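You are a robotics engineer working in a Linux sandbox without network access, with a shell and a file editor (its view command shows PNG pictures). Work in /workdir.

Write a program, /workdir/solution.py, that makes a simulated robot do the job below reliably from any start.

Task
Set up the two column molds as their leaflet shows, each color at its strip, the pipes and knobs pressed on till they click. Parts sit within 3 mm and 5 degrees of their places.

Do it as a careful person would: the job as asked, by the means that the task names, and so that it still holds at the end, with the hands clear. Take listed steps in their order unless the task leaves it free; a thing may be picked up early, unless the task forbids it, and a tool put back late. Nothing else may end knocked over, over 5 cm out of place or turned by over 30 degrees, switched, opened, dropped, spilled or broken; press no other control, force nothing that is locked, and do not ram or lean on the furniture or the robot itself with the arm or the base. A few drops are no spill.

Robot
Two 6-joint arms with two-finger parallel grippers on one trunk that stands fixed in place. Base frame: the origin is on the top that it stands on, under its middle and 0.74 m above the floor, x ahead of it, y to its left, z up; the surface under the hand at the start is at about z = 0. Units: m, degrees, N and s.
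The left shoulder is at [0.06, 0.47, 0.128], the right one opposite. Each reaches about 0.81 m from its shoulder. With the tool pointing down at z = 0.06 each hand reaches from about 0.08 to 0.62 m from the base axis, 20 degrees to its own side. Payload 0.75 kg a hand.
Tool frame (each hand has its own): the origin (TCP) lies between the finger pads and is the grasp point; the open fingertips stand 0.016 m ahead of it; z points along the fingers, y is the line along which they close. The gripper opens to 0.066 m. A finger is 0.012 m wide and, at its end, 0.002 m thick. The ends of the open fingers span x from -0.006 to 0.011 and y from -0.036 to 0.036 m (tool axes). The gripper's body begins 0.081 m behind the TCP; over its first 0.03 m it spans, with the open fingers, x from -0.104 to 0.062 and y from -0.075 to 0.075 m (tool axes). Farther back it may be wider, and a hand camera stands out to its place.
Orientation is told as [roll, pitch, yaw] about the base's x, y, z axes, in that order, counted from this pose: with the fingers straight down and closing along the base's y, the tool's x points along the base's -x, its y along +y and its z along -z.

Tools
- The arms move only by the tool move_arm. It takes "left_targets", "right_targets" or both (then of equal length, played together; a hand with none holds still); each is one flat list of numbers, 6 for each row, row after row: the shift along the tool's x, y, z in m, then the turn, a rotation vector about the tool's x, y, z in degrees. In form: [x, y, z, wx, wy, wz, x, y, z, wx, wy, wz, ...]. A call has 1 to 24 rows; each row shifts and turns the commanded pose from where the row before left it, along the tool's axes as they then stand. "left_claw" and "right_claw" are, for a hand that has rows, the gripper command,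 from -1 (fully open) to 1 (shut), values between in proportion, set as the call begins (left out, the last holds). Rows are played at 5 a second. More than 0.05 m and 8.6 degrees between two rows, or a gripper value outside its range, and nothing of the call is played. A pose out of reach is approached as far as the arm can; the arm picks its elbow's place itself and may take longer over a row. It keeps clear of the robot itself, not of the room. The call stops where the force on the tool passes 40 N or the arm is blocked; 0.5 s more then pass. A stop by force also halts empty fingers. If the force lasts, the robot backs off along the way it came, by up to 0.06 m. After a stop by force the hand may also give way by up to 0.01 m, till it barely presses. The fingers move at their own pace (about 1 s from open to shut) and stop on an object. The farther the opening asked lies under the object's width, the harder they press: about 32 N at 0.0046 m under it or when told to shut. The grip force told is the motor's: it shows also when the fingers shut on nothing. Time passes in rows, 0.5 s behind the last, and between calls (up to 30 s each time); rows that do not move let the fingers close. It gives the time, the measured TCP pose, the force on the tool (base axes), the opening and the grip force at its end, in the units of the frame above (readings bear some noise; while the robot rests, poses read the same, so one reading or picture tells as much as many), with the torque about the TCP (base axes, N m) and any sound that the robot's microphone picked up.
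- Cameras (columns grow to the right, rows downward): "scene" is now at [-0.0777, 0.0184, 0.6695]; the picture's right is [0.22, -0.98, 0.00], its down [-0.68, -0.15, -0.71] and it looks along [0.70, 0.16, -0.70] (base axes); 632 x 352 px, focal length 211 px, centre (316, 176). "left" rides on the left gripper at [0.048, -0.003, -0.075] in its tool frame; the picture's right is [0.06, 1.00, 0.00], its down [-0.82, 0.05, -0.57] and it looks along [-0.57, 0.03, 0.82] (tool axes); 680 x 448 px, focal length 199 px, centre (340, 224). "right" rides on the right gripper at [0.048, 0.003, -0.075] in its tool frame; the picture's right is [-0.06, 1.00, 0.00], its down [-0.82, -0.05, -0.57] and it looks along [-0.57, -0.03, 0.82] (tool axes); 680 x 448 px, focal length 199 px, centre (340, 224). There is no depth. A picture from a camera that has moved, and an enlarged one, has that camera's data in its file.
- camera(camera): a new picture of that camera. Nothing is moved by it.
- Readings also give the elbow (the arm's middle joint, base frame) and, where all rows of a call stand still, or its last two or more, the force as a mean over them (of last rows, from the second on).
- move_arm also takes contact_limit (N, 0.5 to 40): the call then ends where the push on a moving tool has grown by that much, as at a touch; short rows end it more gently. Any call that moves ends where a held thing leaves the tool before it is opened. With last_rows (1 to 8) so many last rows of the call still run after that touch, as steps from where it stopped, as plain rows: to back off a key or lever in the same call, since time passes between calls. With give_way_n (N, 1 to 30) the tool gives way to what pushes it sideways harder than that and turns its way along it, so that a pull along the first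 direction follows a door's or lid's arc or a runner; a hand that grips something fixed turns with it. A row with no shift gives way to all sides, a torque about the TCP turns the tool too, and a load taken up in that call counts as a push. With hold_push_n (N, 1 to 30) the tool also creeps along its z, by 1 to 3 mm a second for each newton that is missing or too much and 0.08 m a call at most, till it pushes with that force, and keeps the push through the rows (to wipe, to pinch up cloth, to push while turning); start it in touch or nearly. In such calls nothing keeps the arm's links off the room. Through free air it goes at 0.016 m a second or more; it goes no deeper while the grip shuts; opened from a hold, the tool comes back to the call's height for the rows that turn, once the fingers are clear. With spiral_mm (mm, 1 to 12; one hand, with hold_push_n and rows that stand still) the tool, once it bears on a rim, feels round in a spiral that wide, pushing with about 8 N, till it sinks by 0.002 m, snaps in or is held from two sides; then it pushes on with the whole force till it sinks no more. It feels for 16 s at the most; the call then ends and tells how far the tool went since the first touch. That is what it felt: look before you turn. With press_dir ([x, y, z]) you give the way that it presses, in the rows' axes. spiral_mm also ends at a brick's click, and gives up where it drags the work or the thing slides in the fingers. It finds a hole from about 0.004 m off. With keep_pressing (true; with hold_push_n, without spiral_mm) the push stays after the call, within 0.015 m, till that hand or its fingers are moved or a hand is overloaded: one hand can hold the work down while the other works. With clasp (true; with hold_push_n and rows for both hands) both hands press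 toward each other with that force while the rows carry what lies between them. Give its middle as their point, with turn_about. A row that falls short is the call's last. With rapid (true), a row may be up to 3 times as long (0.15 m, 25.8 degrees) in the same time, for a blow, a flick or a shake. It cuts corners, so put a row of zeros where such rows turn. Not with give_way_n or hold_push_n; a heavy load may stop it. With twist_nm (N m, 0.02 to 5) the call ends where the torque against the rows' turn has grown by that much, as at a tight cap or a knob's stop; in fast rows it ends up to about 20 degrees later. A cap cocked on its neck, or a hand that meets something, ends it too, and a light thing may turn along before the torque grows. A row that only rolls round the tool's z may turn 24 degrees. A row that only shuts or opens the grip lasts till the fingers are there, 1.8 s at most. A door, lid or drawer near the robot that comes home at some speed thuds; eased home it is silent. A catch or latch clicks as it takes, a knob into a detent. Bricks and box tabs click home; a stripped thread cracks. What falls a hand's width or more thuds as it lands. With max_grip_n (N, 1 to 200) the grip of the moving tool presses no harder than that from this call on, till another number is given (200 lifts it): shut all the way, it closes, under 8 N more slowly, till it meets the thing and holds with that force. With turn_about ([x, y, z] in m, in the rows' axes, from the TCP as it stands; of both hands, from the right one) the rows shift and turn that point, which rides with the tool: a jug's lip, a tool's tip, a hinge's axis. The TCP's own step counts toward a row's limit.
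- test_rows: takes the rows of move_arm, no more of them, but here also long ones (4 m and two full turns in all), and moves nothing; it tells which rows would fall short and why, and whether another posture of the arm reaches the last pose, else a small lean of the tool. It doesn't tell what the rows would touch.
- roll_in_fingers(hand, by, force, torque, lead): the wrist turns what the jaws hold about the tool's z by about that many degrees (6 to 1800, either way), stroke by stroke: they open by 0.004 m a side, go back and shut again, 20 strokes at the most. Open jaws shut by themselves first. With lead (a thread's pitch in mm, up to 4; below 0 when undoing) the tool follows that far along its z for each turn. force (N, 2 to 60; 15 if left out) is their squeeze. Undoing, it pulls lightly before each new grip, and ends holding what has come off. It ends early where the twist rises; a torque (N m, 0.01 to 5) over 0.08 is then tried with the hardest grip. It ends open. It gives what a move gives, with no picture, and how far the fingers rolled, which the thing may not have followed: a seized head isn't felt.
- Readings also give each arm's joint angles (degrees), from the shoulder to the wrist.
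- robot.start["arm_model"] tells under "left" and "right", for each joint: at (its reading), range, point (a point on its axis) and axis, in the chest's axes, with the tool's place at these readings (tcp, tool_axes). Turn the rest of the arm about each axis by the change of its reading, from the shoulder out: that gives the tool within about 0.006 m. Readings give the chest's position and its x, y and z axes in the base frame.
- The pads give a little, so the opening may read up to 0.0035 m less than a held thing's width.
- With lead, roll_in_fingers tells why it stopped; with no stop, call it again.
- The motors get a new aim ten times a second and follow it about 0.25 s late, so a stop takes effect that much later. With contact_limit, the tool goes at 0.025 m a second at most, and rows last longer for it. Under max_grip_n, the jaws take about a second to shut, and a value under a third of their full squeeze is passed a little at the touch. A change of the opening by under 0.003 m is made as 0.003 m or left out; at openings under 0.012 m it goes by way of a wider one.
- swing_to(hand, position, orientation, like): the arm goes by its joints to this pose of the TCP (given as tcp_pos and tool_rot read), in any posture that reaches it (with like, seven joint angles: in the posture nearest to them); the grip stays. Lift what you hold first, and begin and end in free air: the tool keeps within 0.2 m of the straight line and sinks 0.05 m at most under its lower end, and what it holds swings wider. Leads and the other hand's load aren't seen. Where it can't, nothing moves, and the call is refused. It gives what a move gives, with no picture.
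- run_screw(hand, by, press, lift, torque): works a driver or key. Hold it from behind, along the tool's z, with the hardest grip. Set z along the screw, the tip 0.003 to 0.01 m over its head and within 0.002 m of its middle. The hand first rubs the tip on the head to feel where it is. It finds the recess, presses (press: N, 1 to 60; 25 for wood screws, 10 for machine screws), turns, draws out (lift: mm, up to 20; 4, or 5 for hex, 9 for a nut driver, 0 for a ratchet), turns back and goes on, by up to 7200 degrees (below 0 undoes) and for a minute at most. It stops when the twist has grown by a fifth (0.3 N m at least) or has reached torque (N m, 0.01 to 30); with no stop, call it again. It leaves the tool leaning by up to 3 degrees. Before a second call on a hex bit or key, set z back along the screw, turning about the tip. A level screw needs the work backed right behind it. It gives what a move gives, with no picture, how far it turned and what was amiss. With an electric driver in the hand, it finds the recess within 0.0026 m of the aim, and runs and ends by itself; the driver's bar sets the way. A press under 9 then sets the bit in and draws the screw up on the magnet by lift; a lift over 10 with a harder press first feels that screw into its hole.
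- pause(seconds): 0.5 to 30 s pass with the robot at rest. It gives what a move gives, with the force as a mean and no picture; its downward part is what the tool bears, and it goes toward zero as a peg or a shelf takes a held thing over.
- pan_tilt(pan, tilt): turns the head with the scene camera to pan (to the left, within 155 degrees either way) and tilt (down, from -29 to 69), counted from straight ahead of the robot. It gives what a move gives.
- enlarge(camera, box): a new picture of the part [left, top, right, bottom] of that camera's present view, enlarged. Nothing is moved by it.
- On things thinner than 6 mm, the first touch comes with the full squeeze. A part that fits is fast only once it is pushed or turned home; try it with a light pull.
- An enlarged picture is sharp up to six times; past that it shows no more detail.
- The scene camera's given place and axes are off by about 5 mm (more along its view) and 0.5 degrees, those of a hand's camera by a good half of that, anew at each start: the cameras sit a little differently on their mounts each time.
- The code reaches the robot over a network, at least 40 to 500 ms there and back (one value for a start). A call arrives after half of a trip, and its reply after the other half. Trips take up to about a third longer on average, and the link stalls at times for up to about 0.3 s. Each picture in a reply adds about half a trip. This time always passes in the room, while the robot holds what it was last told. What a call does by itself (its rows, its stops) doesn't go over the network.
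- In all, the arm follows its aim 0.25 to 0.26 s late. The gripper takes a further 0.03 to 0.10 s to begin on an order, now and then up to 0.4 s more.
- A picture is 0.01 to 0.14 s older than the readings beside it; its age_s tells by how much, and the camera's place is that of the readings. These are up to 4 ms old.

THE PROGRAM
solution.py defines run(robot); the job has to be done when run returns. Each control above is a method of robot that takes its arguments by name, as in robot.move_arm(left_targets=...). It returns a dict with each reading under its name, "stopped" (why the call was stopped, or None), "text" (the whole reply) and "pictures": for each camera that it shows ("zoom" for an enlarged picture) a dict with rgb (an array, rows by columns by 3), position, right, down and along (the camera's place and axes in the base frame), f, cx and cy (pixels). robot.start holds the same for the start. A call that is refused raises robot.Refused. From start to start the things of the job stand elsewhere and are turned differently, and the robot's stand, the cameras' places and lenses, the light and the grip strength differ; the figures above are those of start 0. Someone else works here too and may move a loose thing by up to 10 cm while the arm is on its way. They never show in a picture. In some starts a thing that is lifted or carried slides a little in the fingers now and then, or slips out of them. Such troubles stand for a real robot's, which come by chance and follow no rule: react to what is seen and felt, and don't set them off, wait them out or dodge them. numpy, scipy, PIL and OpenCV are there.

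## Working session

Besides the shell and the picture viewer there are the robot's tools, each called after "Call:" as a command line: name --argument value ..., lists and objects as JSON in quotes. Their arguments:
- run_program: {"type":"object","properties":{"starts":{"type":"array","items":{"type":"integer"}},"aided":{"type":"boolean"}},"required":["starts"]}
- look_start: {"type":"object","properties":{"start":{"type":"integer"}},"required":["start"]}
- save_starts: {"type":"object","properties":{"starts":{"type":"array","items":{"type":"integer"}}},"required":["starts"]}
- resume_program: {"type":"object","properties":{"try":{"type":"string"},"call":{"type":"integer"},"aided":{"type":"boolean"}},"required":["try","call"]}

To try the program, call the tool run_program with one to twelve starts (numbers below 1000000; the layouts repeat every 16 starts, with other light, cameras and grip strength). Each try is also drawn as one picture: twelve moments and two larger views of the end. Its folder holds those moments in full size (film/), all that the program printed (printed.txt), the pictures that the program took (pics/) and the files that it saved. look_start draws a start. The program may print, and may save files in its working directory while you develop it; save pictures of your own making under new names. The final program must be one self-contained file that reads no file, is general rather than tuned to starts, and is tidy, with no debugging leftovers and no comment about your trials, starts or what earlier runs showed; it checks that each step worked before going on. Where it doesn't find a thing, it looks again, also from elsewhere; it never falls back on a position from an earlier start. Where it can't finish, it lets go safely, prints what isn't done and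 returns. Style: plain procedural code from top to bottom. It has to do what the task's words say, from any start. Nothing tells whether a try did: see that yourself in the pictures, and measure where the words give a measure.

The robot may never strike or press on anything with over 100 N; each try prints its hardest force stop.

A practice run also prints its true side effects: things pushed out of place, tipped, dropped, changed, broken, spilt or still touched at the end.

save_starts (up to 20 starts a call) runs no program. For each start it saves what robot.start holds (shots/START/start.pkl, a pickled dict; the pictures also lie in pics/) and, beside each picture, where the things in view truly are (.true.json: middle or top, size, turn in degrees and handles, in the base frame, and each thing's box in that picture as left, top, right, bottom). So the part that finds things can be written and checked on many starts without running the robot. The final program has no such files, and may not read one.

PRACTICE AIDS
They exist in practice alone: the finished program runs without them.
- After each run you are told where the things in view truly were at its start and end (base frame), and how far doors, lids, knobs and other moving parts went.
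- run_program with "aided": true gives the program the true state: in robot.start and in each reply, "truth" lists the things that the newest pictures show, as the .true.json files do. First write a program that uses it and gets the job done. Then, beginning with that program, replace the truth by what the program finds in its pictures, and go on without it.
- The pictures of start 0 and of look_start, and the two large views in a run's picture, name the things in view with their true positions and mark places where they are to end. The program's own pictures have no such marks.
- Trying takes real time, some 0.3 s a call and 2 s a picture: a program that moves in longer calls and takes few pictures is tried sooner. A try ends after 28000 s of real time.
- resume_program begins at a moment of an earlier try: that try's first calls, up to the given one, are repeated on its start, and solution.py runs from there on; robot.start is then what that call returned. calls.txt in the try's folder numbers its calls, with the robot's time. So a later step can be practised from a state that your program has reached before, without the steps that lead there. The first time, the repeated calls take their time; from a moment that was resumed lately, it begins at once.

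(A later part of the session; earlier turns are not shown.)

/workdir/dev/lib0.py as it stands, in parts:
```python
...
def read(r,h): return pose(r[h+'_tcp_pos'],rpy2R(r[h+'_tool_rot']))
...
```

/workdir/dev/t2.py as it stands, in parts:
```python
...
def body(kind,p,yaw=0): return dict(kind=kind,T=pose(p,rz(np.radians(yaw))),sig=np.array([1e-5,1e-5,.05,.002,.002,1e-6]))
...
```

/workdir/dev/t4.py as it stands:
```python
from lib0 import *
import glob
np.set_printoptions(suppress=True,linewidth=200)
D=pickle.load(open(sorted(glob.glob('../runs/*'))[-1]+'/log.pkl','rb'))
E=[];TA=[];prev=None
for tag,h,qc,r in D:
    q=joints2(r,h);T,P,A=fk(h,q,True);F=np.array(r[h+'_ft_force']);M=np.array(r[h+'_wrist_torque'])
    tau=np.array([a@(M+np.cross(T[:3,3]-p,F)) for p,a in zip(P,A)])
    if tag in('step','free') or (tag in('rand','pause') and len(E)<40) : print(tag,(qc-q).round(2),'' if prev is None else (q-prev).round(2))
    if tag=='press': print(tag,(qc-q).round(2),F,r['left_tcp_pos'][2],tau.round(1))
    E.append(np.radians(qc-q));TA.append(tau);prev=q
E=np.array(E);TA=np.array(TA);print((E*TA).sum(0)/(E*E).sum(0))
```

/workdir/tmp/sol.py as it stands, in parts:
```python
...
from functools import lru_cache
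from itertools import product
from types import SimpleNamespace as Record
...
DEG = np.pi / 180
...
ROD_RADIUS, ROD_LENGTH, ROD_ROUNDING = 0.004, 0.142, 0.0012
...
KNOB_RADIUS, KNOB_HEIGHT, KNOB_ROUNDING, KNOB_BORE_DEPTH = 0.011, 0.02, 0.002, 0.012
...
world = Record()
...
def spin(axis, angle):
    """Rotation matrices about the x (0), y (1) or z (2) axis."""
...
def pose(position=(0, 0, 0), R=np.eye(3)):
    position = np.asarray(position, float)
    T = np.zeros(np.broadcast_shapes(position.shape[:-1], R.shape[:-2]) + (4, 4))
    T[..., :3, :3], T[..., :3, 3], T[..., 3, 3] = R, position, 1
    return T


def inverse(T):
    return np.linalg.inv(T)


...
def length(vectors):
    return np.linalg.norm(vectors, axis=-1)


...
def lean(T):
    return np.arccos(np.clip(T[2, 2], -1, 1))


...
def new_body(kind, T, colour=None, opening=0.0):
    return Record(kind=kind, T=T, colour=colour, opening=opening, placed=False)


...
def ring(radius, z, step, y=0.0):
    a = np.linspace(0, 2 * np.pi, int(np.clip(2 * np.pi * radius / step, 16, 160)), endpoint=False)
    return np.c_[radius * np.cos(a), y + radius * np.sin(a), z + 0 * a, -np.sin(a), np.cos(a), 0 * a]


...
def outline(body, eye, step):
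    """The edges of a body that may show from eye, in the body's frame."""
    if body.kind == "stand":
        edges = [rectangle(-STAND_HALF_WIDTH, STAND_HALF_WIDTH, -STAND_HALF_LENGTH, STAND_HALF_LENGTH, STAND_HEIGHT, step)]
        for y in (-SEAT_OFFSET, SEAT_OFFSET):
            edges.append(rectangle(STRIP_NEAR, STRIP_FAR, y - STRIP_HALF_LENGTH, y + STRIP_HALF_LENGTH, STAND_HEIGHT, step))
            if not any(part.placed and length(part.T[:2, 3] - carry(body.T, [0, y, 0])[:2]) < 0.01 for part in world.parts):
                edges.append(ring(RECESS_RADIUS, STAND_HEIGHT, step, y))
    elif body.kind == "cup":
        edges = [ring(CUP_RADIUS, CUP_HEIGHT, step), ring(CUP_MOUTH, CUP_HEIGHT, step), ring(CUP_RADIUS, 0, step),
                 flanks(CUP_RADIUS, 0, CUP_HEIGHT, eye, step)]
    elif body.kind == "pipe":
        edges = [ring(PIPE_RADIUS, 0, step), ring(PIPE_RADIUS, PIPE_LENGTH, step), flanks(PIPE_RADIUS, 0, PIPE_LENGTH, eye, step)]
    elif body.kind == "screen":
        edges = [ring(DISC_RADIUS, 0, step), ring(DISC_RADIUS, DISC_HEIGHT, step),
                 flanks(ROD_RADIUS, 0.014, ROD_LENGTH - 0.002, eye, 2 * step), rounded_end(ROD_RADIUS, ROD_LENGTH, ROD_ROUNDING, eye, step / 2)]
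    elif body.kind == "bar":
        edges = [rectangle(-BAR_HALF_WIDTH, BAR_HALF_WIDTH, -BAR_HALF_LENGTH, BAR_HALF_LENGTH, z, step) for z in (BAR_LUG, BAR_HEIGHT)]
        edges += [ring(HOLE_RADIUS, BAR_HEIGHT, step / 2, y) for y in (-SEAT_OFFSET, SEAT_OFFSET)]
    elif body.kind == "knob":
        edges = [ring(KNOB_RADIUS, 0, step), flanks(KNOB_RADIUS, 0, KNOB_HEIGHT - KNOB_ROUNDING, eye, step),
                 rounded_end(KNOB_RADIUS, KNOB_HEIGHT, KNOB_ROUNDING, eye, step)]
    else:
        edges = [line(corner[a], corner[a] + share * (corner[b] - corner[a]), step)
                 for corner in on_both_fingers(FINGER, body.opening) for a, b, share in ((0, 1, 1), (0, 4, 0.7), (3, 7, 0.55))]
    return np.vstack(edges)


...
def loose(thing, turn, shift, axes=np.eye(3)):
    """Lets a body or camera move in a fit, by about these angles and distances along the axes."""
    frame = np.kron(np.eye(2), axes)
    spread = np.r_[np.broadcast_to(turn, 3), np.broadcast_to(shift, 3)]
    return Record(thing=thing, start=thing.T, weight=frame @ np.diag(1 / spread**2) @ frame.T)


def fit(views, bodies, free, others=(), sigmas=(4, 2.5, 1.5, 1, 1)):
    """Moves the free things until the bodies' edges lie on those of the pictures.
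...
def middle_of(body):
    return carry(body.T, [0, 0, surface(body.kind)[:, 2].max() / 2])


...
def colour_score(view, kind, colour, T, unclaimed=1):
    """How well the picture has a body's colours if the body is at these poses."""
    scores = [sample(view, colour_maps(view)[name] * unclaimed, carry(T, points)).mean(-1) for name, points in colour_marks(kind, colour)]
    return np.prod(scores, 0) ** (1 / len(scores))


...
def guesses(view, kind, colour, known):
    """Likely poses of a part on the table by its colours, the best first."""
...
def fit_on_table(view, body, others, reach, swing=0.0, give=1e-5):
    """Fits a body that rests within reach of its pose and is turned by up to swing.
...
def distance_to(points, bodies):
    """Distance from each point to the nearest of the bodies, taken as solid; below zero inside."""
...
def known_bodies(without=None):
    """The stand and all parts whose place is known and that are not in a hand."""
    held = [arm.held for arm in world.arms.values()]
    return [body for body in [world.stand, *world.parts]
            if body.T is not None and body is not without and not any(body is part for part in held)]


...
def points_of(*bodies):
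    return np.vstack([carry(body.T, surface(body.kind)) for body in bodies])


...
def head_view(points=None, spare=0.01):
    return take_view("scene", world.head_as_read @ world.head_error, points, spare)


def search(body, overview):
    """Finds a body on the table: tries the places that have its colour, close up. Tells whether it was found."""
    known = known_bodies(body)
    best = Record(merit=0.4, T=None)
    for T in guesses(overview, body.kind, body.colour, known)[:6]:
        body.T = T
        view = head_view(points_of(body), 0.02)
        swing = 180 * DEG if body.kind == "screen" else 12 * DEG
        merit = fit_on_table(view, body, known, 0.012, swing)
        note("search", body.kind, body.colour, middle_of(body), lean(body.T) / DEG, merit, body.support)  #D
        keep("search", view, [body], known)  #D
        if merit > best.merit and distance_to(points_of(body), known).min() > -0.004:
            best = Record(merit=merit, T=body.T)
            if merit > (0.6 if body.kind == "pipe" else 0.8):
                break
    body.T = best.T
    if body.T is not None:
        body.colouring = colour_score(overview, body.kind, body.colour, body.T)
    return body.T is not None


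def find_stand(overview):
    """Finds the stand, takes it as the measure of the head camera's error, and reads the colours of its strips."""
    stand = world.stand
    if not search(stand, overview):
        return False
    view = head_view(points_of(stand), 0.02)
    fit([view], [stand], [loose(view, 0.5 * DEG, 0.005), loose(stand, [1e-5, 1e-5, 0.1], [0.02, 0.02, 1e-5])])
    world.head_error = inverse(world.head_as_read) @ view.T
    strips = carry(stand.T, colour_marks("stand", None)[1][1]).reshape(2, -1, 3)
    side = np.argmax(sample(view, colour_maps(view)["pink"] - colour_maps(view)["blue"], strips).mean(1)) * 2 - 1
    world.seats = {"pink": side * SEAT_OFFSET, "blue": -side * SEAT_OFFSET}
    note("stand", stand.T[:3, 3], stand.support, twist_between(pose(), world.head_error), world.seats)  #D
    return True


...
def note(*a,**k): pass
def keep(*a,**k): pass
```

```bash
cd /workdir && cat src/p7*.py src/p8*.py dev/tail.py dev/build.sh dev/show.py dev/tools.py; cat runs/010_start5/log.txt | head -50; ls runs/010_start5 runs/010_start5/v
```

```text
# ---------------------------------------------------------------- fine motion


def glide(arm, goal, pace=0.012, touching=False):
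    """Moves the tool along a straight line to the pose goal."""
    start = tool_pose(arm)
    way = twist_between(start, goal)
    count = int(length(way[3:]) / pace) + 1
    q = joints_for(arm, np.array([nudged(start, way * (i + 1) / count) for i in range(count)]))
    if np.isnan(q).any():
        raise Trouble("a pose is out of reach")
    if not drive(arm, [aim_for(arm, now, last) for now, last in zip(q, [arm.q, *q])], pace + 0.004, touching):
        raise Trouble("the hand met something")


def steer(arm, offset, goal, gap, tolerance, turn_tolerance=3 * DEG):
    """Brings the frame that rides at offset on the tool to gap above goal.

    It is lined up so that lowering the shoulder alone, which disturbs the other joints least, lands it on goal.
    Returns the sideways miss of that landing.
    """
    weights = 1 / np.array([1.2 * DEG, 1.2 * DEG, turn_tolerance / 2, 0.0002, 0.0002, 0.0002])
    reluctance = np.diag(1 / (np.array([3, 100, 0.6, 0.8, 1, 2]) * DEG))
    for attempt in range(12):
        T = tool_pose(arm) @ offset
        J, error = jacobian(arm, arm.q, T[:3, 3]), twist_between(T, goal)
        left = error - J[:, 1] * error[5] / J[5, 1]
        miss, height = length(left[3:5]), -error[5]
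        note("  steer", left[:3] / DEG, left[3:5] * 1000, height * 1000)  #D
        level = length(left[:2]) < 1.3 * DEG and abs(left[2]) < turn_tolerance
        if (miss < tolerance * (1 + attempt / 10) and level and abs(height - gap) < 0.0025) or attempt == 11:
            return miss
        step = np.linalg.lstsq(np.vstack([J * weights[:, None], reluctance]), np.r_[error * weights, np.zeros(6)], rcond=None)[0]
        step[1] += gap / J[5, 1]
        step[1] *= abs(step[1] * J[5, 1]) > 0.0015
        step *= np.abs(step) > 0.04 * DEG
        drive(arm, [np.where(step, aim_for(arm, arm.q + 0.85 * step), arm.aim)], pace=0.006)


def lower_shoulder(arm, offset, height):
    """Lowers the frame at offset towards this height by the shoulder alone. Returns where it got to."""
    T = tool_pose(arm) @ offset
    q = arm.q + np.eye(6)[1] * (height - T[2, 3]) / jacobian(arm, arm.q, T[:3, 3])[5, 1]
    drive(arm, [np.where(np.arange(6) == 1, aim_for(arm, q), arm.aim)], pace=0.003, touching=True)
    return (tool_pose(arm) @ offset)[2, 3]


def press(arm, offset, goal, force):
    """Pushes the frame at offset straight down with about this force, in line with goal. Returns its height."""
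    T = tool_pose(arm) @ offset
    q = joints_for(arm, shifted(goal, UP * (T[2, 3] - goal[2, 3])) @ inverse(offset))
    q = arm.q if np.isnan(q).any() else q
    torque = -force * jacobian(arm, arm.q, T[:3, 3])[5]
    drive(arm, [q + arm.sag + torque / STIFFNESS + arm.play * np.clip(torque, -1, 1)], pace=0.004, touching=True)
    note("  press", force, twist_between(goal, tool_pose(arm) @ offset)[:3] / DEG, twist_between(goal, tool_pose(arm) @ offset)[3:] * 1000, arm.force, world.clicked)  #D
    return (tool_pose(arm) @ offset)[2, 3]


def back_off(arm, distance=HOVER):
    """Draws the open fingers away from what is between them, as far as the arm reaches."""
    tool = tool_pose(arm)
    for share in (1, 0.7, 0.4):
        goal = shifted(tool, share * distance * way_out(tool))
        if not np.isnan(joints_for(arm, goal)).any():
            return glide(arm, goal, 0.008)


# ---------------------------------------------------------------- picking up


def aligned(T, like):
    """The pose T of a round part, turned about its axis so as to be most like the other."""
    x = T[:3, :3].T @ like[:3, :2]
    return T @ pose(R=spin(2, np.arctan2(x[1, 0] - x[0, 1], x[0, 0] + x[1, 1])))


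def look_at_loose(arm, part, reach):
    """Refits a part on the table in the hand's picture."""
    before, others = part.T, known_bodies(part)
    view = hand_view(arm, points_of(part), reach + 0.01)
    merit = fit_on_table(view, part, others, reach, 3 * DEG, give=0.002)
    note("look", part.kind, twist_between(before, part.T)[:3] / DEG, twist_between(before, part.T)[3:] * 1000, merit, part.support, part.shown)  #D
    keep("look", view, [part], others)  #D
    if merit < 0.35:
        part.T = None
        raise Trouble("it was no longer where it had been seen")


def look_in_hand(arm, view=None):
    """Measures how the held part sits between the fingers."""
    part, tool = arm.held, tool_pose(arm)
    part.T = tool @ arm.in_hand
    view = view or hand_view(arm, points_of(part))
    before = arm.in_hand
    pivot = pose(carry(tool, [PINCH_X, 0, HOLDS[part.kind].depth]), tool[:3, :3])
    freedom = loose(part, np.array([2, 4, 2]) * DEG, 0.003, tool[:3, :3])
    fit([view], [part], [freedom], sigmas=(6, 4, 2.5, 1.5, 1, 1))
    arm.in_hand = inverse(tool) @ part.T
    note("in hand", part.kind, twist_between(before, arm.in_hand)[:3] / DEG, twist_between(before, arm.in_hand)[3:] * 1000, part.support, part.shown, arm.opening)  #D
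    keep("hand", view, [part])  #D


def holds_part(arm):
    return abs(arm.opening - HOLDS[arm.held.kind].width) < 0.0045


def pick_up(part, plan):
    """Takes a part by the planned grasp, guided by the hand's camera, and lifts it."""
    arm, hold = plan.arm, HOLDS[part.kind]

    def grasp(gap):
        return shifted(part.T @ plan.grasp, gap * way_out(part.T @ plan.grasp))

    set_grip(arm, plan.opening)
    travel(arm, joints_for(arm, grasp(HOVER)))
    look_at_loose(arm, part, 0.012)
    glide(arm, grasp(0.028))
    look_at_loose(arm, part, 0.005)
    steer(arm, pose(), grasp(0.024), 0.004, 0.0012, 1.5 * DEG)
    glide(arm, grasp(0.003), 0.006)
    look_at_loose(arm, part, 0.004)
    steer(arm, pose(), grasp(0), 0.0012, 0.001, 1.5 * DEG)
    arm.in_hand = inverse(tool_pose(arm)) @ part.T
    set_grip(arm, 0, hold.force)
    arm.held = part
    note("gripped", arm.opening, twist_between(inverse(plan.grasp), arm.in_hand)[:3] / DEG, twist_between(inverse(plan.grasp), arm.in_hand)[3:] * 1000)  #D
    arm.in_hand[1, 3] -= carry(arm.in_hand, hold.height * UP)[1]
    if not holds_part(arm):
        raise Trouble("the fingers missed it")
    back_off(arm)
    look_in_hand(arm)


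# ---------------------------------------------------------------- setting down


def stage(arm, goal, lift):
    """Carries the held part to lift above goal, turned as suits the arm. Returns that turn about its axis."""
    part, hold = arm.held, HOLDS[arm.held.kind]
    turns = pose(R=spin(2, turns_of(part.kind) - turns_of(part.kind)[0]))
    tools = goal @ turns @ inverse(arm.in_hand)
    costs = pose_costs(arm, tools, hold.width + 2 * hold.spare, new_body(part.kind, goal), lift)
    if not np.isfinite(costs.min()):
        raise Trouble("it can't be set down as it is held")
    travel(arm, joints_for(arm, shifted(tools[costs.argmin()], lift * UP)))
    return turns[costs.argmin()]


def release(arm):
    """Takes the strain off, opens the fingers and draws the hand back."""
    part, hold = arm.held, HOLDS[arm.held.kind]
    drive(arm, [arm.q + arm.sag], pace=0.004, touching=True)
    part.T = tool_pose(arm) @ arm.in_hand
    set_grip(arm, hold.width + 2 * hold.spare, hold.force)
    arm.held = None
    back_off(arm)


def set_down(arm, goal):
    """Sets the held part on the table."""
    part = arm.held
    goal = goal @ stage(arm, goal, HOVER)
    look_in_hand(arm)
    glide(arm, shifted(goal, 0.006 * UP) @ inverse(arm.in_hand))
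    steer(arm, arm.in_hand, goal, 0.005, 0.004)
    lower_shoulder(arm, arm.in_hand, goal[2, 3] - 0.004)
    release(arm)
    part.T, part.colouring = goal, 2


def part_for(kind, colour):
    """The part of this kind that is placed at the strip of this colour."""
    return next(part for part in world.parts if part.placed and part.kind == kind and part.seat == colour)


def nominal_pose(kind, colour):
    return world.stand.T @ pose([0, world.seats.get(colour, 0), SEATS[kind].height])


def entry_pose(kind, colour):
    """The pose in which a part is about to enter its place, from where the parts below it truly are."""
    T = nominal_pose(kind, colour)
    if kind == "cup":
        return shifted(T, RECESS_DEPTH * UP)
    if kind == "bar":
        tips = [carry(part_for("screen", seat).T, ROD_LENGTH * UP) for seat in sorted(world.seats, key=world.seats.get)]
        along = tips[1] - tips[0]
        return pose(np.mean(tips, 0) - BAR_LUG * UP, spin(2, np.arctan2(-along[0], along[1])))
    below = part_for(SEATS[kind].onto, colour)
    return pose(carry(below.T, surface(below.kind)[:, 2].max() * UP), T[:3, :3])


def look_at_work(arm, kind, colour):
    """With a part over its place: measures the camera's pose, the parts below and the held part in one picture."""
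    below = [part for part in world.parts if part.placed and part.kind == SEATS[kind].onto and colour in (part.seat, None)]
    arm.held.T = tool_pose(arm) @ arm.in_hand
    view = hand_view(arm, points_of(world.stand, arm.held, *below))
    if not sight_stand(arm, view, parts=[(part, 0.3 * DEG, [0.0007, 0.0007, 0.0003]) for part in below]):
        raise Trouble("the stand was not where it had been seen")
    look_in_hand(arm, view)


def install(arm, kind, colour):
    """Puts the held part into its place and lets go."""
    part, seat = arm.held, SEATS[kind]
    entry, final = entry_pose(kind, colour), nominal_pose(kind, colour)
    turn = stage(arm, final, entry[2, 3] - final[2, 3] + seat.staging)
    look_at_work(arm, kind, colour)
    glide(arm, shifted(entry_pose(kind, colour) @ turn, 0.006 * UP) @ inverse(arm.in_hand), 0.006)
    yaw_tolerance = (0.4 if kind == "bar" else 5) * DEG
    for attempt in range(8):
        steer(arm, arm.in_hand, entry_pose(kind, colour) @ turn, 0.005, 0.001, yaw_tolerance)
        look_at_work(arm, kind, colour)
        entry = entry_pose(kind, colour) @ turn
        steer(arm, arm.in_hand, entry, 0.005, 0.0005, yaw_tolerance)
        depth = entry[2, 3] - lower_shoulder(arm, arm.in_hand, entry[2, 3] - 0.005)
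        note("entry", kind, attempt, depth * 1000, twist_between(entry, tool_pose(arm) @ arm.in_hand)[3:5] * 1000, arm.force)  #D
        if depth > 0.0025:
            break
        lower_shoulder(arm, arm.in_hand, entry[2, 3] + 0.005)
    else:
        raise Trouble("it doesn't go in")
    final = shifted(entry, UP * (final[2, 3] - entry[2, 3]))
    world.clicked = False
    if entry[2, 3] - final[2, 3] > 0.015:
        glide(arm, shifted(final, 0.004 * UP) @ inverse(arm.in_hand), 0.004, touching=True)
    if kind == "screen":
        steer(arm, arm.in_hand, final, 0.004, 0.0006)
    for force in seat.forces:
        press(arm, arm.in_hand, final, force)
        if world.clicked:
            break
    release(arm)
    part.placed, part.seat = True, colour
    view = hand_view(arm, points_of(world.stand, part))
    sight_stand(arm, view, parts=[(part, 1 * DEG, 0.002)])
    note("placed", kind, colour, twist_between(nominal_pose(kind, colour), part.T)[3:] * 1000, lean(part.T) / DEG, part.support)  #D


# ---------------------------------------------------------------- the job


def do_step(kind, colour):
    """Brings one part to its place."""
    choices = [part for part in world.parts if part.kind == kind and not part.placed
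               and (part.colour == colour or part.colour not in world.seats)]
    for attempt in range(3):
        survey(choices)
        goal = nominal_pose(kind, colour)
        lift = entry_pose(kind, colour)[2, 3] - goal[2, 3] + SEATS[kind].staging
        world.part = part = min((part for part in choices if part.T is not None), key=lambda part: length(part.T[:3, 3] - goal[:3, 3]))
        plan = plan_move(kind, part.T, goal, lift) or plan_relay(part, goal, lift)
        if plan is None:
            raise Trouble("it can't be reached")
        note("plan", kind, colour, plan.arm.side, np.arctan2(plan.grasp[2, 0], -plan.grasp[2, 2]) / DEG, plan.cost, plan.goal is goal)  #D
        if not plan.arm.sightings:
            learn_arm(plan.arm)
        try:
            pick_up(part, plan)
        except Trouble as trouble:
            note("TROUBLE", trouble)  #D
            if plan.arm.held:
                raise
            back_off(plan.arm)
            continue
        if plan.goal is goal:
            return install(plan.arm, kind, colour)
        set_down(plan.arm, plan.goal)
    raise Trouble("no success")


def begin(robot):
    """Sets up what is known, lifts both hands aside and takes a first look."""
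    vars(world).clear()
    vars(world).update(robot=robot, clicked=False, random=np.random.default_rng(0), part=None, seats={},
                       head_error=pose(), head_direction=None, stand=new_body("stand", None))
    world.cameras = {name: new_view(picture, None) for name, picture in robot.start["pictures"].items()}
    world.arms = {side: new_arm(side, robot.start) for side in ("right", "left")}
    world.parts = [new_body(kind, None, colour) for kind, colour in PARTS]
    for arm in world.arms.values():
        measure_lens(arm, robot.start["pictures"][arm.side])
        drive(arm, [arm.aim - np.eye(6)[1] * 12 * DEG, PARKED])
    survey([])


def run(robot):
    begin(robot)
    for kind, colour in STEPS:
        checkpoint(kind, colour)  #D
        do_step(kind, colour)
    survey([])


# ======== development only
import pickle as _pk, os as _os, time as _time, traceback as _tb, copy as _copy
_D = Record(n=0, calls=0, t0=_time.time(), clock=0, log=open('log.txt', 'a') if __name__ != 'sol' else None)
def _fmt(a):
    if isinstance(a, (float, np.floating)): return '%.2f' % a if abs(a) >= 0.7 or a == 0 else '%.3f' % a
    if isinstance(a, np.ndarray): return '[' + ' '.join(('%.1f' if np.abs(a).max() > 0.9 else '%.2f' if np.abs(a).max() > 0.6 else '%.3f') % x for x in a.ravel()) + ']'
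    if isinstance(a, (list, tuple)): return '(' + ' '.join(map(_fmt, a)) + ')'
    return str(a)
def note(*a):
    _D.log.write('%d ' % _D.calls + ' '.join(map(_fmt, a)) + '\n'); _D.log.flush()
def heard(reply):
    _D.clock = reply.get('clock')
    if reply['stopped']: note('STOPPED', reply['stopped'])
    for l in reply['text'].split('\n'):
        if any(w in l.lower() for w in ('click', 'thud', 'sound', 'heard', 'crack')): note('HEARD', l[:200])
def keep(tag, v, bodies, others=()):
    _os.makedirs('v', exist_ok=True)
    B = lambda b: dict(vars(b))
    d = dict(tag=tag, jpg=cv2.imencode('.png', v.rgb)[1], T=v.T, f=v.f, centre=v.centre, riders=[(B(b), T) for b, T in v.riders], bodies=[B(b) for b in bodies],
             others=[B(b) for b in others], parts=[B(b) for b in world.parts], stand=B(world.stand), truth=getattr(_D, 'truth', None),
             arms={k: dict(q=a.q, lens=a.lens, in_hand=getattr(a, 'in_hand', None), tool=tool_pose(a)) for k, a in world.arms.items()})
    _pk.dump(d, open('v/%04d_%s.pkl' % (_D.calls, tag), 'wb'))
class _Robot:
    def __init__(s, r): s.r = r; s.start = r.start; s.Refused = r.Refused
    def __getattr__(s, k):
        f = getattr(s.r, k)
        def g(*a, **kw):
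            _D.calls += 1; r = f(*a, **kw)
            if r.get('truth'): _D.truth = r['truth']
            return r
        return g
def checkpoint(*a):
    note('==== STEP', a, 'clock', _D.clock, 'real', int(_time.time() - _D.t0))
    d = {k: v for k, v in vars(world).items() if k != 'robot'}
    d['cameras'] = {k: Record(f=v.f, centre=v.centre, size=v.size) for k, v in d['cameras'].items()}
    _pk.dump((d, _D.calls, a), open('cp_%s_%s.pkl' % a, 'wb'))
_run = run
def run(robot):
    global begin, STEPS
    robot = _Robot(robot)
    if RESUME:
        d, _D.calls, a = _pk.load(open(RESUME, 'rb'))
        STEPS = STEPS[STEPS.index(a):]
        def begin(robot): vars(world).update(d, robot=robot)
    STEPS = STEPS[:NSTEPS]
    try: _run(robot)
    except Exception as e:
        note('EXC', _tb.format_exc()[-900:]); print('EXC', repr(e))
    note('END clock', _D.clock, 'real', int(_time.time() - _D.t0))
#!/bin/bash
# build.sh [nsteps] [checkpoint]   |  build.sh final
cd /workdir
if [ "$1" = final ]; then cat src/p*.py | grep -v '#D$' > solution.py
else (cat src/p*.py dev/tail.py; echo "NSTEPS=${1:-99}"; echo "RESUME='${2:+/workdir/$2}'") > solution.py; fi
python3 -m py_compile solution.py && wc -l solution.py
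# show.py run cols scale call [call ...]  -> tmp/m.png ; suffix r = raw
from tools import *
def lv(s,f):
    d=pickle.load(open(f,'rb'));R=s.Record
    v=s.new_view(dict(rgb=cv2.imdecode(d['jpg'],1),f=d['f'],cx=d['centre'][0],cy=d['centre'][1]),d['T'])
    bodies=[R(**b) for b in d['bodies']];s.world.parts=[R(**b) for b in d['parts']];s.world.stand=R(**d['stand'])
    v.riders=[(R(**b),T) for b,T in d['riders']]
    if d['tag']=='hand': v.riders=v.riders[:1]
    return v,bodies,[R(**b) for b in d['others']],d
if __name__=='__main__':
    s=load();run=glob.glob(f'/workdir/runs/{sys.argv[1]}*')[0];ims=[]
    for c in sys.argv[4:]:
        fs=sorted(glob.glob(f"{run}/v/{int(c.rstrip('rc')):04d}_*.pkl"));im=None
        for f in fs:
            v,b,o,d=lv(s,f)
            if im is not None: v.rgb=im[:,:,::-1]
            im=draw(s,v,[] if c.endswith('r') else b,o)
        if im is not None: cv2.putText(im,c,(4,16),0,0.6,(0,255,255),1);ims.append(im)
    mont(ims,int(sys.argv[2]),'/workdir/tmp/m.png',float(sys.argv[3]))
import sys,pickle,glob,cv2,numpy as np,types
sys.path.insert(0,'/workdir/dev')
from mont import mont
np.set_printoptions(precision=3,suppress=True,linewidth=200)
def load():
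    m=types.ModuleType('sol');src=''.join(open(f).read() for f in sorted(glob.glob('/workdir/src/p*.py')))
    src+='\ndef note(*a,**k): pass\ndef keep(*a,**k): pass\n'
    open('/workdir/tmp/sol.py','w').write(src)
    exec(compile(src,'/workdir/tmp/sol.py','exec'),m.__dict__);return m
def draw(s,v,bodies,others=(),k=1,crop=False,mask=False):
    im=cv2.resize(np.ascontiguousarray(v.rgb[:,:,::-1]),None,fx=k,fy=k,interpolation=cv2.INTER_CUBIC)
    U=[]
    for b in bodies:
        L,uv,n=s.visible_edges(v,b,[*bodies,*others]);U.append(uv)
        for u in uv: cv2.circle(im,tuple(map(int,((u*k-0.5)*16))),9,(0,255,0),-1,cv2.LINE_AA,4)
    if crop and len(np.vstack(U)):
        U=np.vstack(U)*k;a=np.maximum(U.min(0)-20,0).astype(int);b=(U.max(0)+20).astype(int);im=im[a[1]:b[1],a[0]:b[0]]
    return im
def shape_fit(s,groups,free,names,sigmas=(3,2,1.5,1,1,1,1)):
    """groups: list of (view,bodies,others)"""
    slot={id(f.thing):6*i for i,f in enumerate(free)};N0=6*len(free);N=N0+len(names)
    for sigma in sigmas:
        A=np.zeros((N,N));y=np.zeros(N);A[range(N0,N),range(N0,N)]=[1/(0.1 if 'ENING' in n else 0.002)**2 for n in names];rs=[]
        for f in free:
            k=slot[id(f.thing)];A[k:k+6,k:k+6]+=f.weight;y[k:k+6]-=f.weight@s.twist_between(f.start,f.thing.T)
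        for v,bodies,others in groups:
            cam=getattr(v,'cam',v);v.T=cam.T
            for b in bodies:
                L,uv,n=s.visible_edges(v,b,[*bodies,*others])
                if len(L)<5: continue
                r,w=s.nearest_edges(v,uv,n,sigma);P=s.carry(b.T,L);Q=s.carry(s.inverse(v.T),P)
                g=np.c_[n,-(n*Q[:,:2]).sum(1)/Q[:,2]]*(v.f/Q[:,2:])@v.T[:3,:3].T;J=np.zeros((len(P),N))
                for f,sg in((b,1),(cam,-1)):
                    if id(f) in slot: J[:,slot[id(f)]:slot[id(f)]+6]=sg*np.c_[np.cross(P-f.T[:3,3],g),g]
                e=s.carry(s.inverse(b.T),v.T[:3,3]);st=4*np.linalg.norm(e)/v.f
                E0=s.outline(b,e,st)[:,:3];idx=np.abs(E0[None]-L[:,None]).sum(2).argmin(1)
                for j,nm in enumerate(names):
                    s.__dict__[nm]+=1e-8;E1=s.outline(b,e,st)[:,:3];s.__dict__[nm]-=1e-8
                    if len(E1)==len(E0): J[:,N0+j]=(((E1-E0)[idx]/1e-8)@b.T[:3,:3].T*g).sum(1)
                W=w/(1+(r/(sigma*0.6))**2);A+=J.T@(J*W[:,None]);y+=J.T@(W*r);rs.append(np.abs(r[w>.3]))
        d=np.linalg.solve(A,y)
        for f in free: f.thing.T=s.nudged(f.thing.T,d[slot[id(f.thing)]:slot[id(f.thing)]+6])
        for j,nm in enumerate(names): s.__dict__[nm]+=d[N0+j]
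    print('med',np.median(np.concatenate(rs)).round(3),{k:round(float(s.__dict__[k])*1000,2) for k in names})
0 lens right [-0.6 0.0 1.2 -0.5 -1.9 -1.0] 1.00
1 lens left [0.8 -0.1 -1.4 1.8 -0.8 -4.4] 1.00
7 search stand None [0.364 0.103 0.011] 0.000 0.498 0.498
8 search stand None [0.318 0.092 0.011] 0.000 0.225 0.291
9 search stand None [0.317 0.110 0.011] 0.000 0.168 0.278
10 stand [0.376 0.106 -0.000] 0.98 [0.006 0.001 -0.000 0.000 -0.004 -0.008] {'pink': np.float64(0.0466), 'blue': np.float64(-0.0466)}
11 search screen pink [0.276 0.155 0.071] 0.000 0.599 0.599
12 search screen pink [0.330 0.176 0.013] 97.00 0.615 0.615
13 search screen pink [0.330 0.176 0.013] 97.00 0.639 0.639
14 search screen pink [0.330 0.176 0.013] 97.00 0.611 0.611
15 search screen pink [0.285 0.070 0.071] 0.000 0.179 0.273
16 search screen blue [0.190 0.146 0.013] 97.00 0.466 0.574
17 search screen blue [0.133 0.118 0.071] 0.000 0.671 0.671
18 search screen blue [0.192 0.145 0.013] 97.00 0.331 0.483
19 search screen blue [0.184 0.141 0.013] 97.00 0.540 0.540
20 search screen blue [0.212 -0.021 0.071] 0.000 0.089 0.166
21 search knob pink [0.275 0.073 0.010] 0.000 1.00 1.00
22 search knob blue [0.208 -0.030 0.010] 0.000 0.98 0.98
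23 search bar tan [0.483 0.114 0.008] 0.000 0.84 0.84
24 search pipe grey [0.473 0.339 0.025] 90.00 0.81 0.81
25 search pipe grey [0.388 -0.075 0.025] 90.00 0.85 0.85
26 search cup grey [0.346 0.256 0.012] 0.000 0.72 0.72
27 search cup grey [0.271 -0.122 0.012] 0.000 0.640 0.640
28 search cup grey [0.346 0.256 0.012] 180.00 0.70 0.70
29 search cup grey [0.261 -0.119 0.028] 90.00 0.406 0.406
30 search cup grey [0.334 0.249 0.028] 90.00 0.522 0.522
31 search cup grey [0.271 -0.122 0.012] 180.00 0.94 0.94
32 search cup grey [0.345 0.256 0.012] 0.000 0.186 0.186
33 search cup grey [0.346 0.256 0.012] 180.00 0.70 0.70
34 search cup grey [0.334 0.249 0.028] 90.00 0.493 0.493
35 search cup grey [0.471 -0.329 0.012] 0.00 0.285 0.333
36 search cup grey [0.461 -0.323 0.028] 90.00 0.288 0.333
37 search cup grey [0.459 -0.355 0.012] 0.000 0.210 0.417
37 ==== STEP (cup blue) clock 6.30 real 27
40 follow [-0.000 -0.000 0.000 0.000 0.000 -0.000] 1.00
40 EXC Traceback (most recent call last):
  File "solution.py", line 1522, in run
    try: _run(robot)
         ~~~~^^^^^^^
  File "solution.py", line 1473, in run
    do_step(kind, colour)
    ~~~~~~~^^^^^^^^^^^^^^
  File "solution.py", line 1437, in do_step
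    raise Trouble("it can't be reached")
<run_path>.Trouble: it can't be reached

40 END clock 6.30 real 35
runs/010_start5:
calls.txt
cp_cup_blue.pkl
film
film.png
log.txt
pics
printed.txt
solution.py
v

runs/010_start5/v:
0007_search.pkl
0008_search.pkl
0009_search.pkl
0011_search.pkl
0012_search.pkl
0013_search.pkl
0014_search.pkl
0015_search.pkl
0016_search.pkl
0017_search.pkl
0018_search.pkl
0019_search.pkl
0020_search.pkl
0021_search.pkl
0022_search.pkl
0023_search.pkl
0024_search.pkl
0025_search.pkl
0026_search.pkl
0027_search.pkl
0028_search.pkl
0029_search.pkl
0030_search.pkl
0031_search.pkl
0032_search.pkl
0033_search.pkl
0034_search.pkl
0035_search.pkl
0036_search.pkl
0037_overview.pkl
0037_search.pkl
0040_overview.pkl
```

```bash
cd /workdir && python3 dev/show.py 010 2 1.25 11r 11 26r 26 27r 31
```

```text
(no output)
```

View /workdir/tmp/m.png

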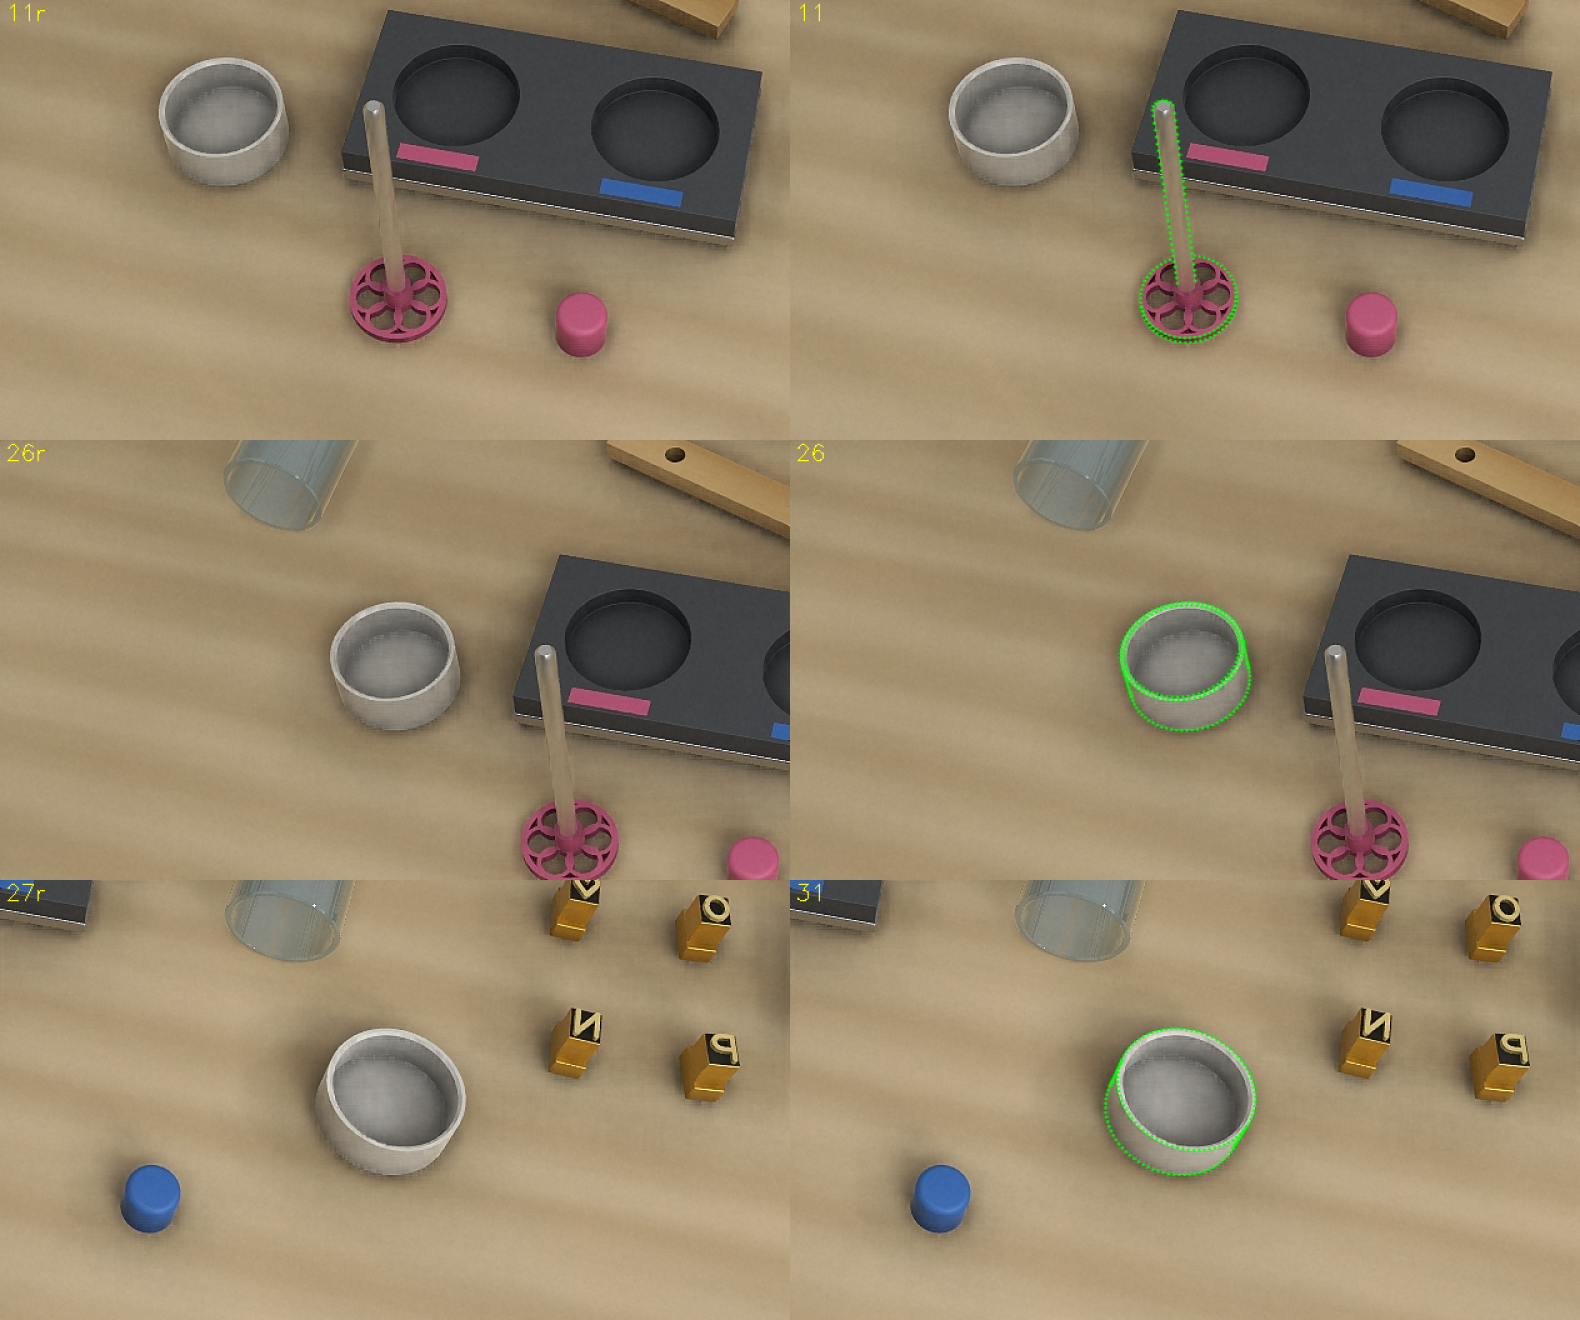

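```bash
cd /workdir && python3 - <<'E'
import re
def sub(f,a,b,n=1):
    s=open(f).read(); assert a in s,(f,a); open(f,'w').write(s.replace(a,b,n))
open('dev/ed.py','w').write('''import glob
def sub(a,b,n=1):
    fs=[f for f in glob.glob('/workdir/src/p*.py') if a in open(f).read()]
    assert len(fs)==1,(fs,a)
    s=open(fs[0]).read(); assert n!=1 or s.count(a)==1,('many',a); open(fs[0],'w').write(s.replace(a,b))
def func(name,new):
    """replace top-level function"""
    import re
    for f in glob.glob('/workdir/src/p*.py'):
        s=open(f).read();m=re.search(r'^def %s\\(.*?(?=^\\n\\n(?:def |@|# -)|\\Z)'%name,s,re.S|re.M)
        if m:
            new=new.strip('\\n')+'\\n' if new.strip() else ''
            a,b=m.span()
            if not new: a-=2
            open(f,'w').write(s[:a]+new+s[b:]);return
    raise Exception(name)
''')
import sys;sys.path.insert(0,'dev')
from ed import *
func('search','''
def search(body, overview):
    """Finds a body on the table: tries the places that have its colour, close up. Tells whether it was found."""
    known = known_bodies(body)
    untried, best = guesses(overview, body.kind, body.colour, known)[:9], Record(evidence=0, merit=0, T=None)
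    while untried and best.merit < 0.55:
        place = middle_of(new_body(body.kind, untried[0]))
        near = [length(middle_of(new_body(body.kind, T)) - place) < 0.02 for T in untried]
        rivals, untried = list(compress(untried, near)), list(compress(untried, np.logical_not(near)))
        view = head_view(points_of(*(new_body(body.kind, T) for T in rivals)), 0.02)
        for body.T in rivals:
            swing = 180 * DEG if body.kind == "screen" else 12 * DEG
            merit = fit_on_table(view, body, known, 0.012, swing, 0.004 if body is world.stand else 0.001)
            evidence = (merit - 0.4) * body.shown / view.f
            note("search", body.kind, body.colour, middle_of(body), lean(body.T) / DEG, merit, body.support, evidence * 1000)  #D
            if evidence > best.evidence and distance_to(points_of(body), known).min() > -0.004:
                best = Record(evidence=evidence, merit=merit, T=body.T)
                keep("search", view, [body], known)  #D
    body.T = best.T
    if body.T is not None:
        body.colouring = colour_score(overview, body.kind, body.colour, body.T)
    return body.T is not None
''')
sub('from itertools import product','from itertools import compress, product')
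sub('''    view = head_view(points_of(stand), 0.02)
    fit([view], [stand], [loose(view, 0.5 * DEG, 0.005), loose(stand, [1e-5, 1e-5, 0.1], [0.02, 0.02, 1e-5])])
''','''    view = head_view(points_of(stand), 0.02)
    level = pose(stand.T[:3, 3] * [1, 1, 0], spin(2, np.arctan2(stand.T[1, 0], stand.T[0, 0])))
    freedom = loose(view, 0.5 * DEG, 0.005)
    view.T, stand.T = level @ inverse(stand.T) @ view.T, level
    fit([view], [stand], [freedom, loose(stand, [1e-5, 1e-5, 0.1], [0.02, 0.02, 1e-5])])
''')
sub('''ring(KNOB_RADIUS, 0, step), flanks''','''ring(KNOB_RADIUS, 0, step), ring(ROD_RADIUS, 0, step), flanks''')
E
dev/build.sh 1
```

```text
1532 solution.py
```

Call:
run_program --starts '[5]' --aided true

```text
start 5: the program ran to its end; ended at 124 s after 93 calls; force stops 0; side effects: none; picture: runs/011_start5/film.png
truly, at the start (base frame, m): pipe end cup middle [0.335, 0.248, 0.012], turned -157.0 degrees; pink flower screen middle [0.266, 0.149, 0.071], turned -15.0 degrees; pipe end cup middle [0.26, -0.125, 0.012], turned -130.0 degrees; blue star screen middle [0.125, 0.113, 0.071], turned 162.0 degrees; wooden guide bar middle [0.471, 0.107, 0.008], turned 71.0 degrees; clear mold pipe middle [0.46, 0.33, 0.025], turned 178.0 degrees; pink pull knob middle [0.266, 0.068, 0.01], turned -2.0 degrees; clear mold pipe middle [0.377, -0.08, 0.025], turned -8.0 degrees; blue pull knob middle [0.199, -0.034, 0.01], turned 166.0 degrees; column mold stand middle [0.365, 0.1, 0.011], turned -90.0 degrees; heart block middle [0.375, -0.2, 0.014], turned -93.0 degrees; letter n block middle [0.305, -0.2, 0.014], turned -94.0 degrees; letter o block middle [0.375, -0.255, 0.014], turned -87.0 degrees; letter p block middle [0.305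, -0.255, 0.014], turned -85.0 degrees; column mold leaflet middle [0.629, 0.1, 0.133], turned -90.0 degrees; red clamp nut middle [0.27, -0.35, 0.007], turned 0.0 degrees
truly, at the end (base frame, m): pipe end cup middle [0.364, 0.055, 0.024], turned -166.0 degrees; pink flower screen middle [0.266, 0.149, 0.071], turned -15.0 degrees; pipe end cup middle [0.26, -0.125, 0.012], turned -130.0 degrees; blue star screen middle [0.125, 0.113, 0.071], turned 162.0 degrees; wooden guide bar middle [0.471, 0.107, 0.008], turned 71.0 degrees; clear mold pipe middle [0.46, 0.33, 0.025], turned 178.0 degrees; pink pull knob middle [0.266, 0.068, 0.01], turned -2.0 degrees; clear mold pipe middle [0.377, -0.08, 0.025], turned -8.0 degrees; blue pull knob middle [0.199, -0.034, 0.01], turned 166.0 degrees; embosser bed middle [0.365, -0.39, 0.022], turned -90.0 degrees; clamp frame middle [0.47, -0.39, 0.005], turned -90.0 degrees; embosser leaflet middle [0.629, -0.39, 0.133], turned -90.0 degrees; red clamp nut middle [0.27, -0.43, 0.007], turned 0.0 degrees; red clamp nut middle [0.27, -0.35, 0.007], turned 0.0 degrees; letter o block middle [0.375, -0.255, 0.014], turned -87.0 degrees; letter p block middle [0.305, -0.255, 0.014], turned -85.0 degrees
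```

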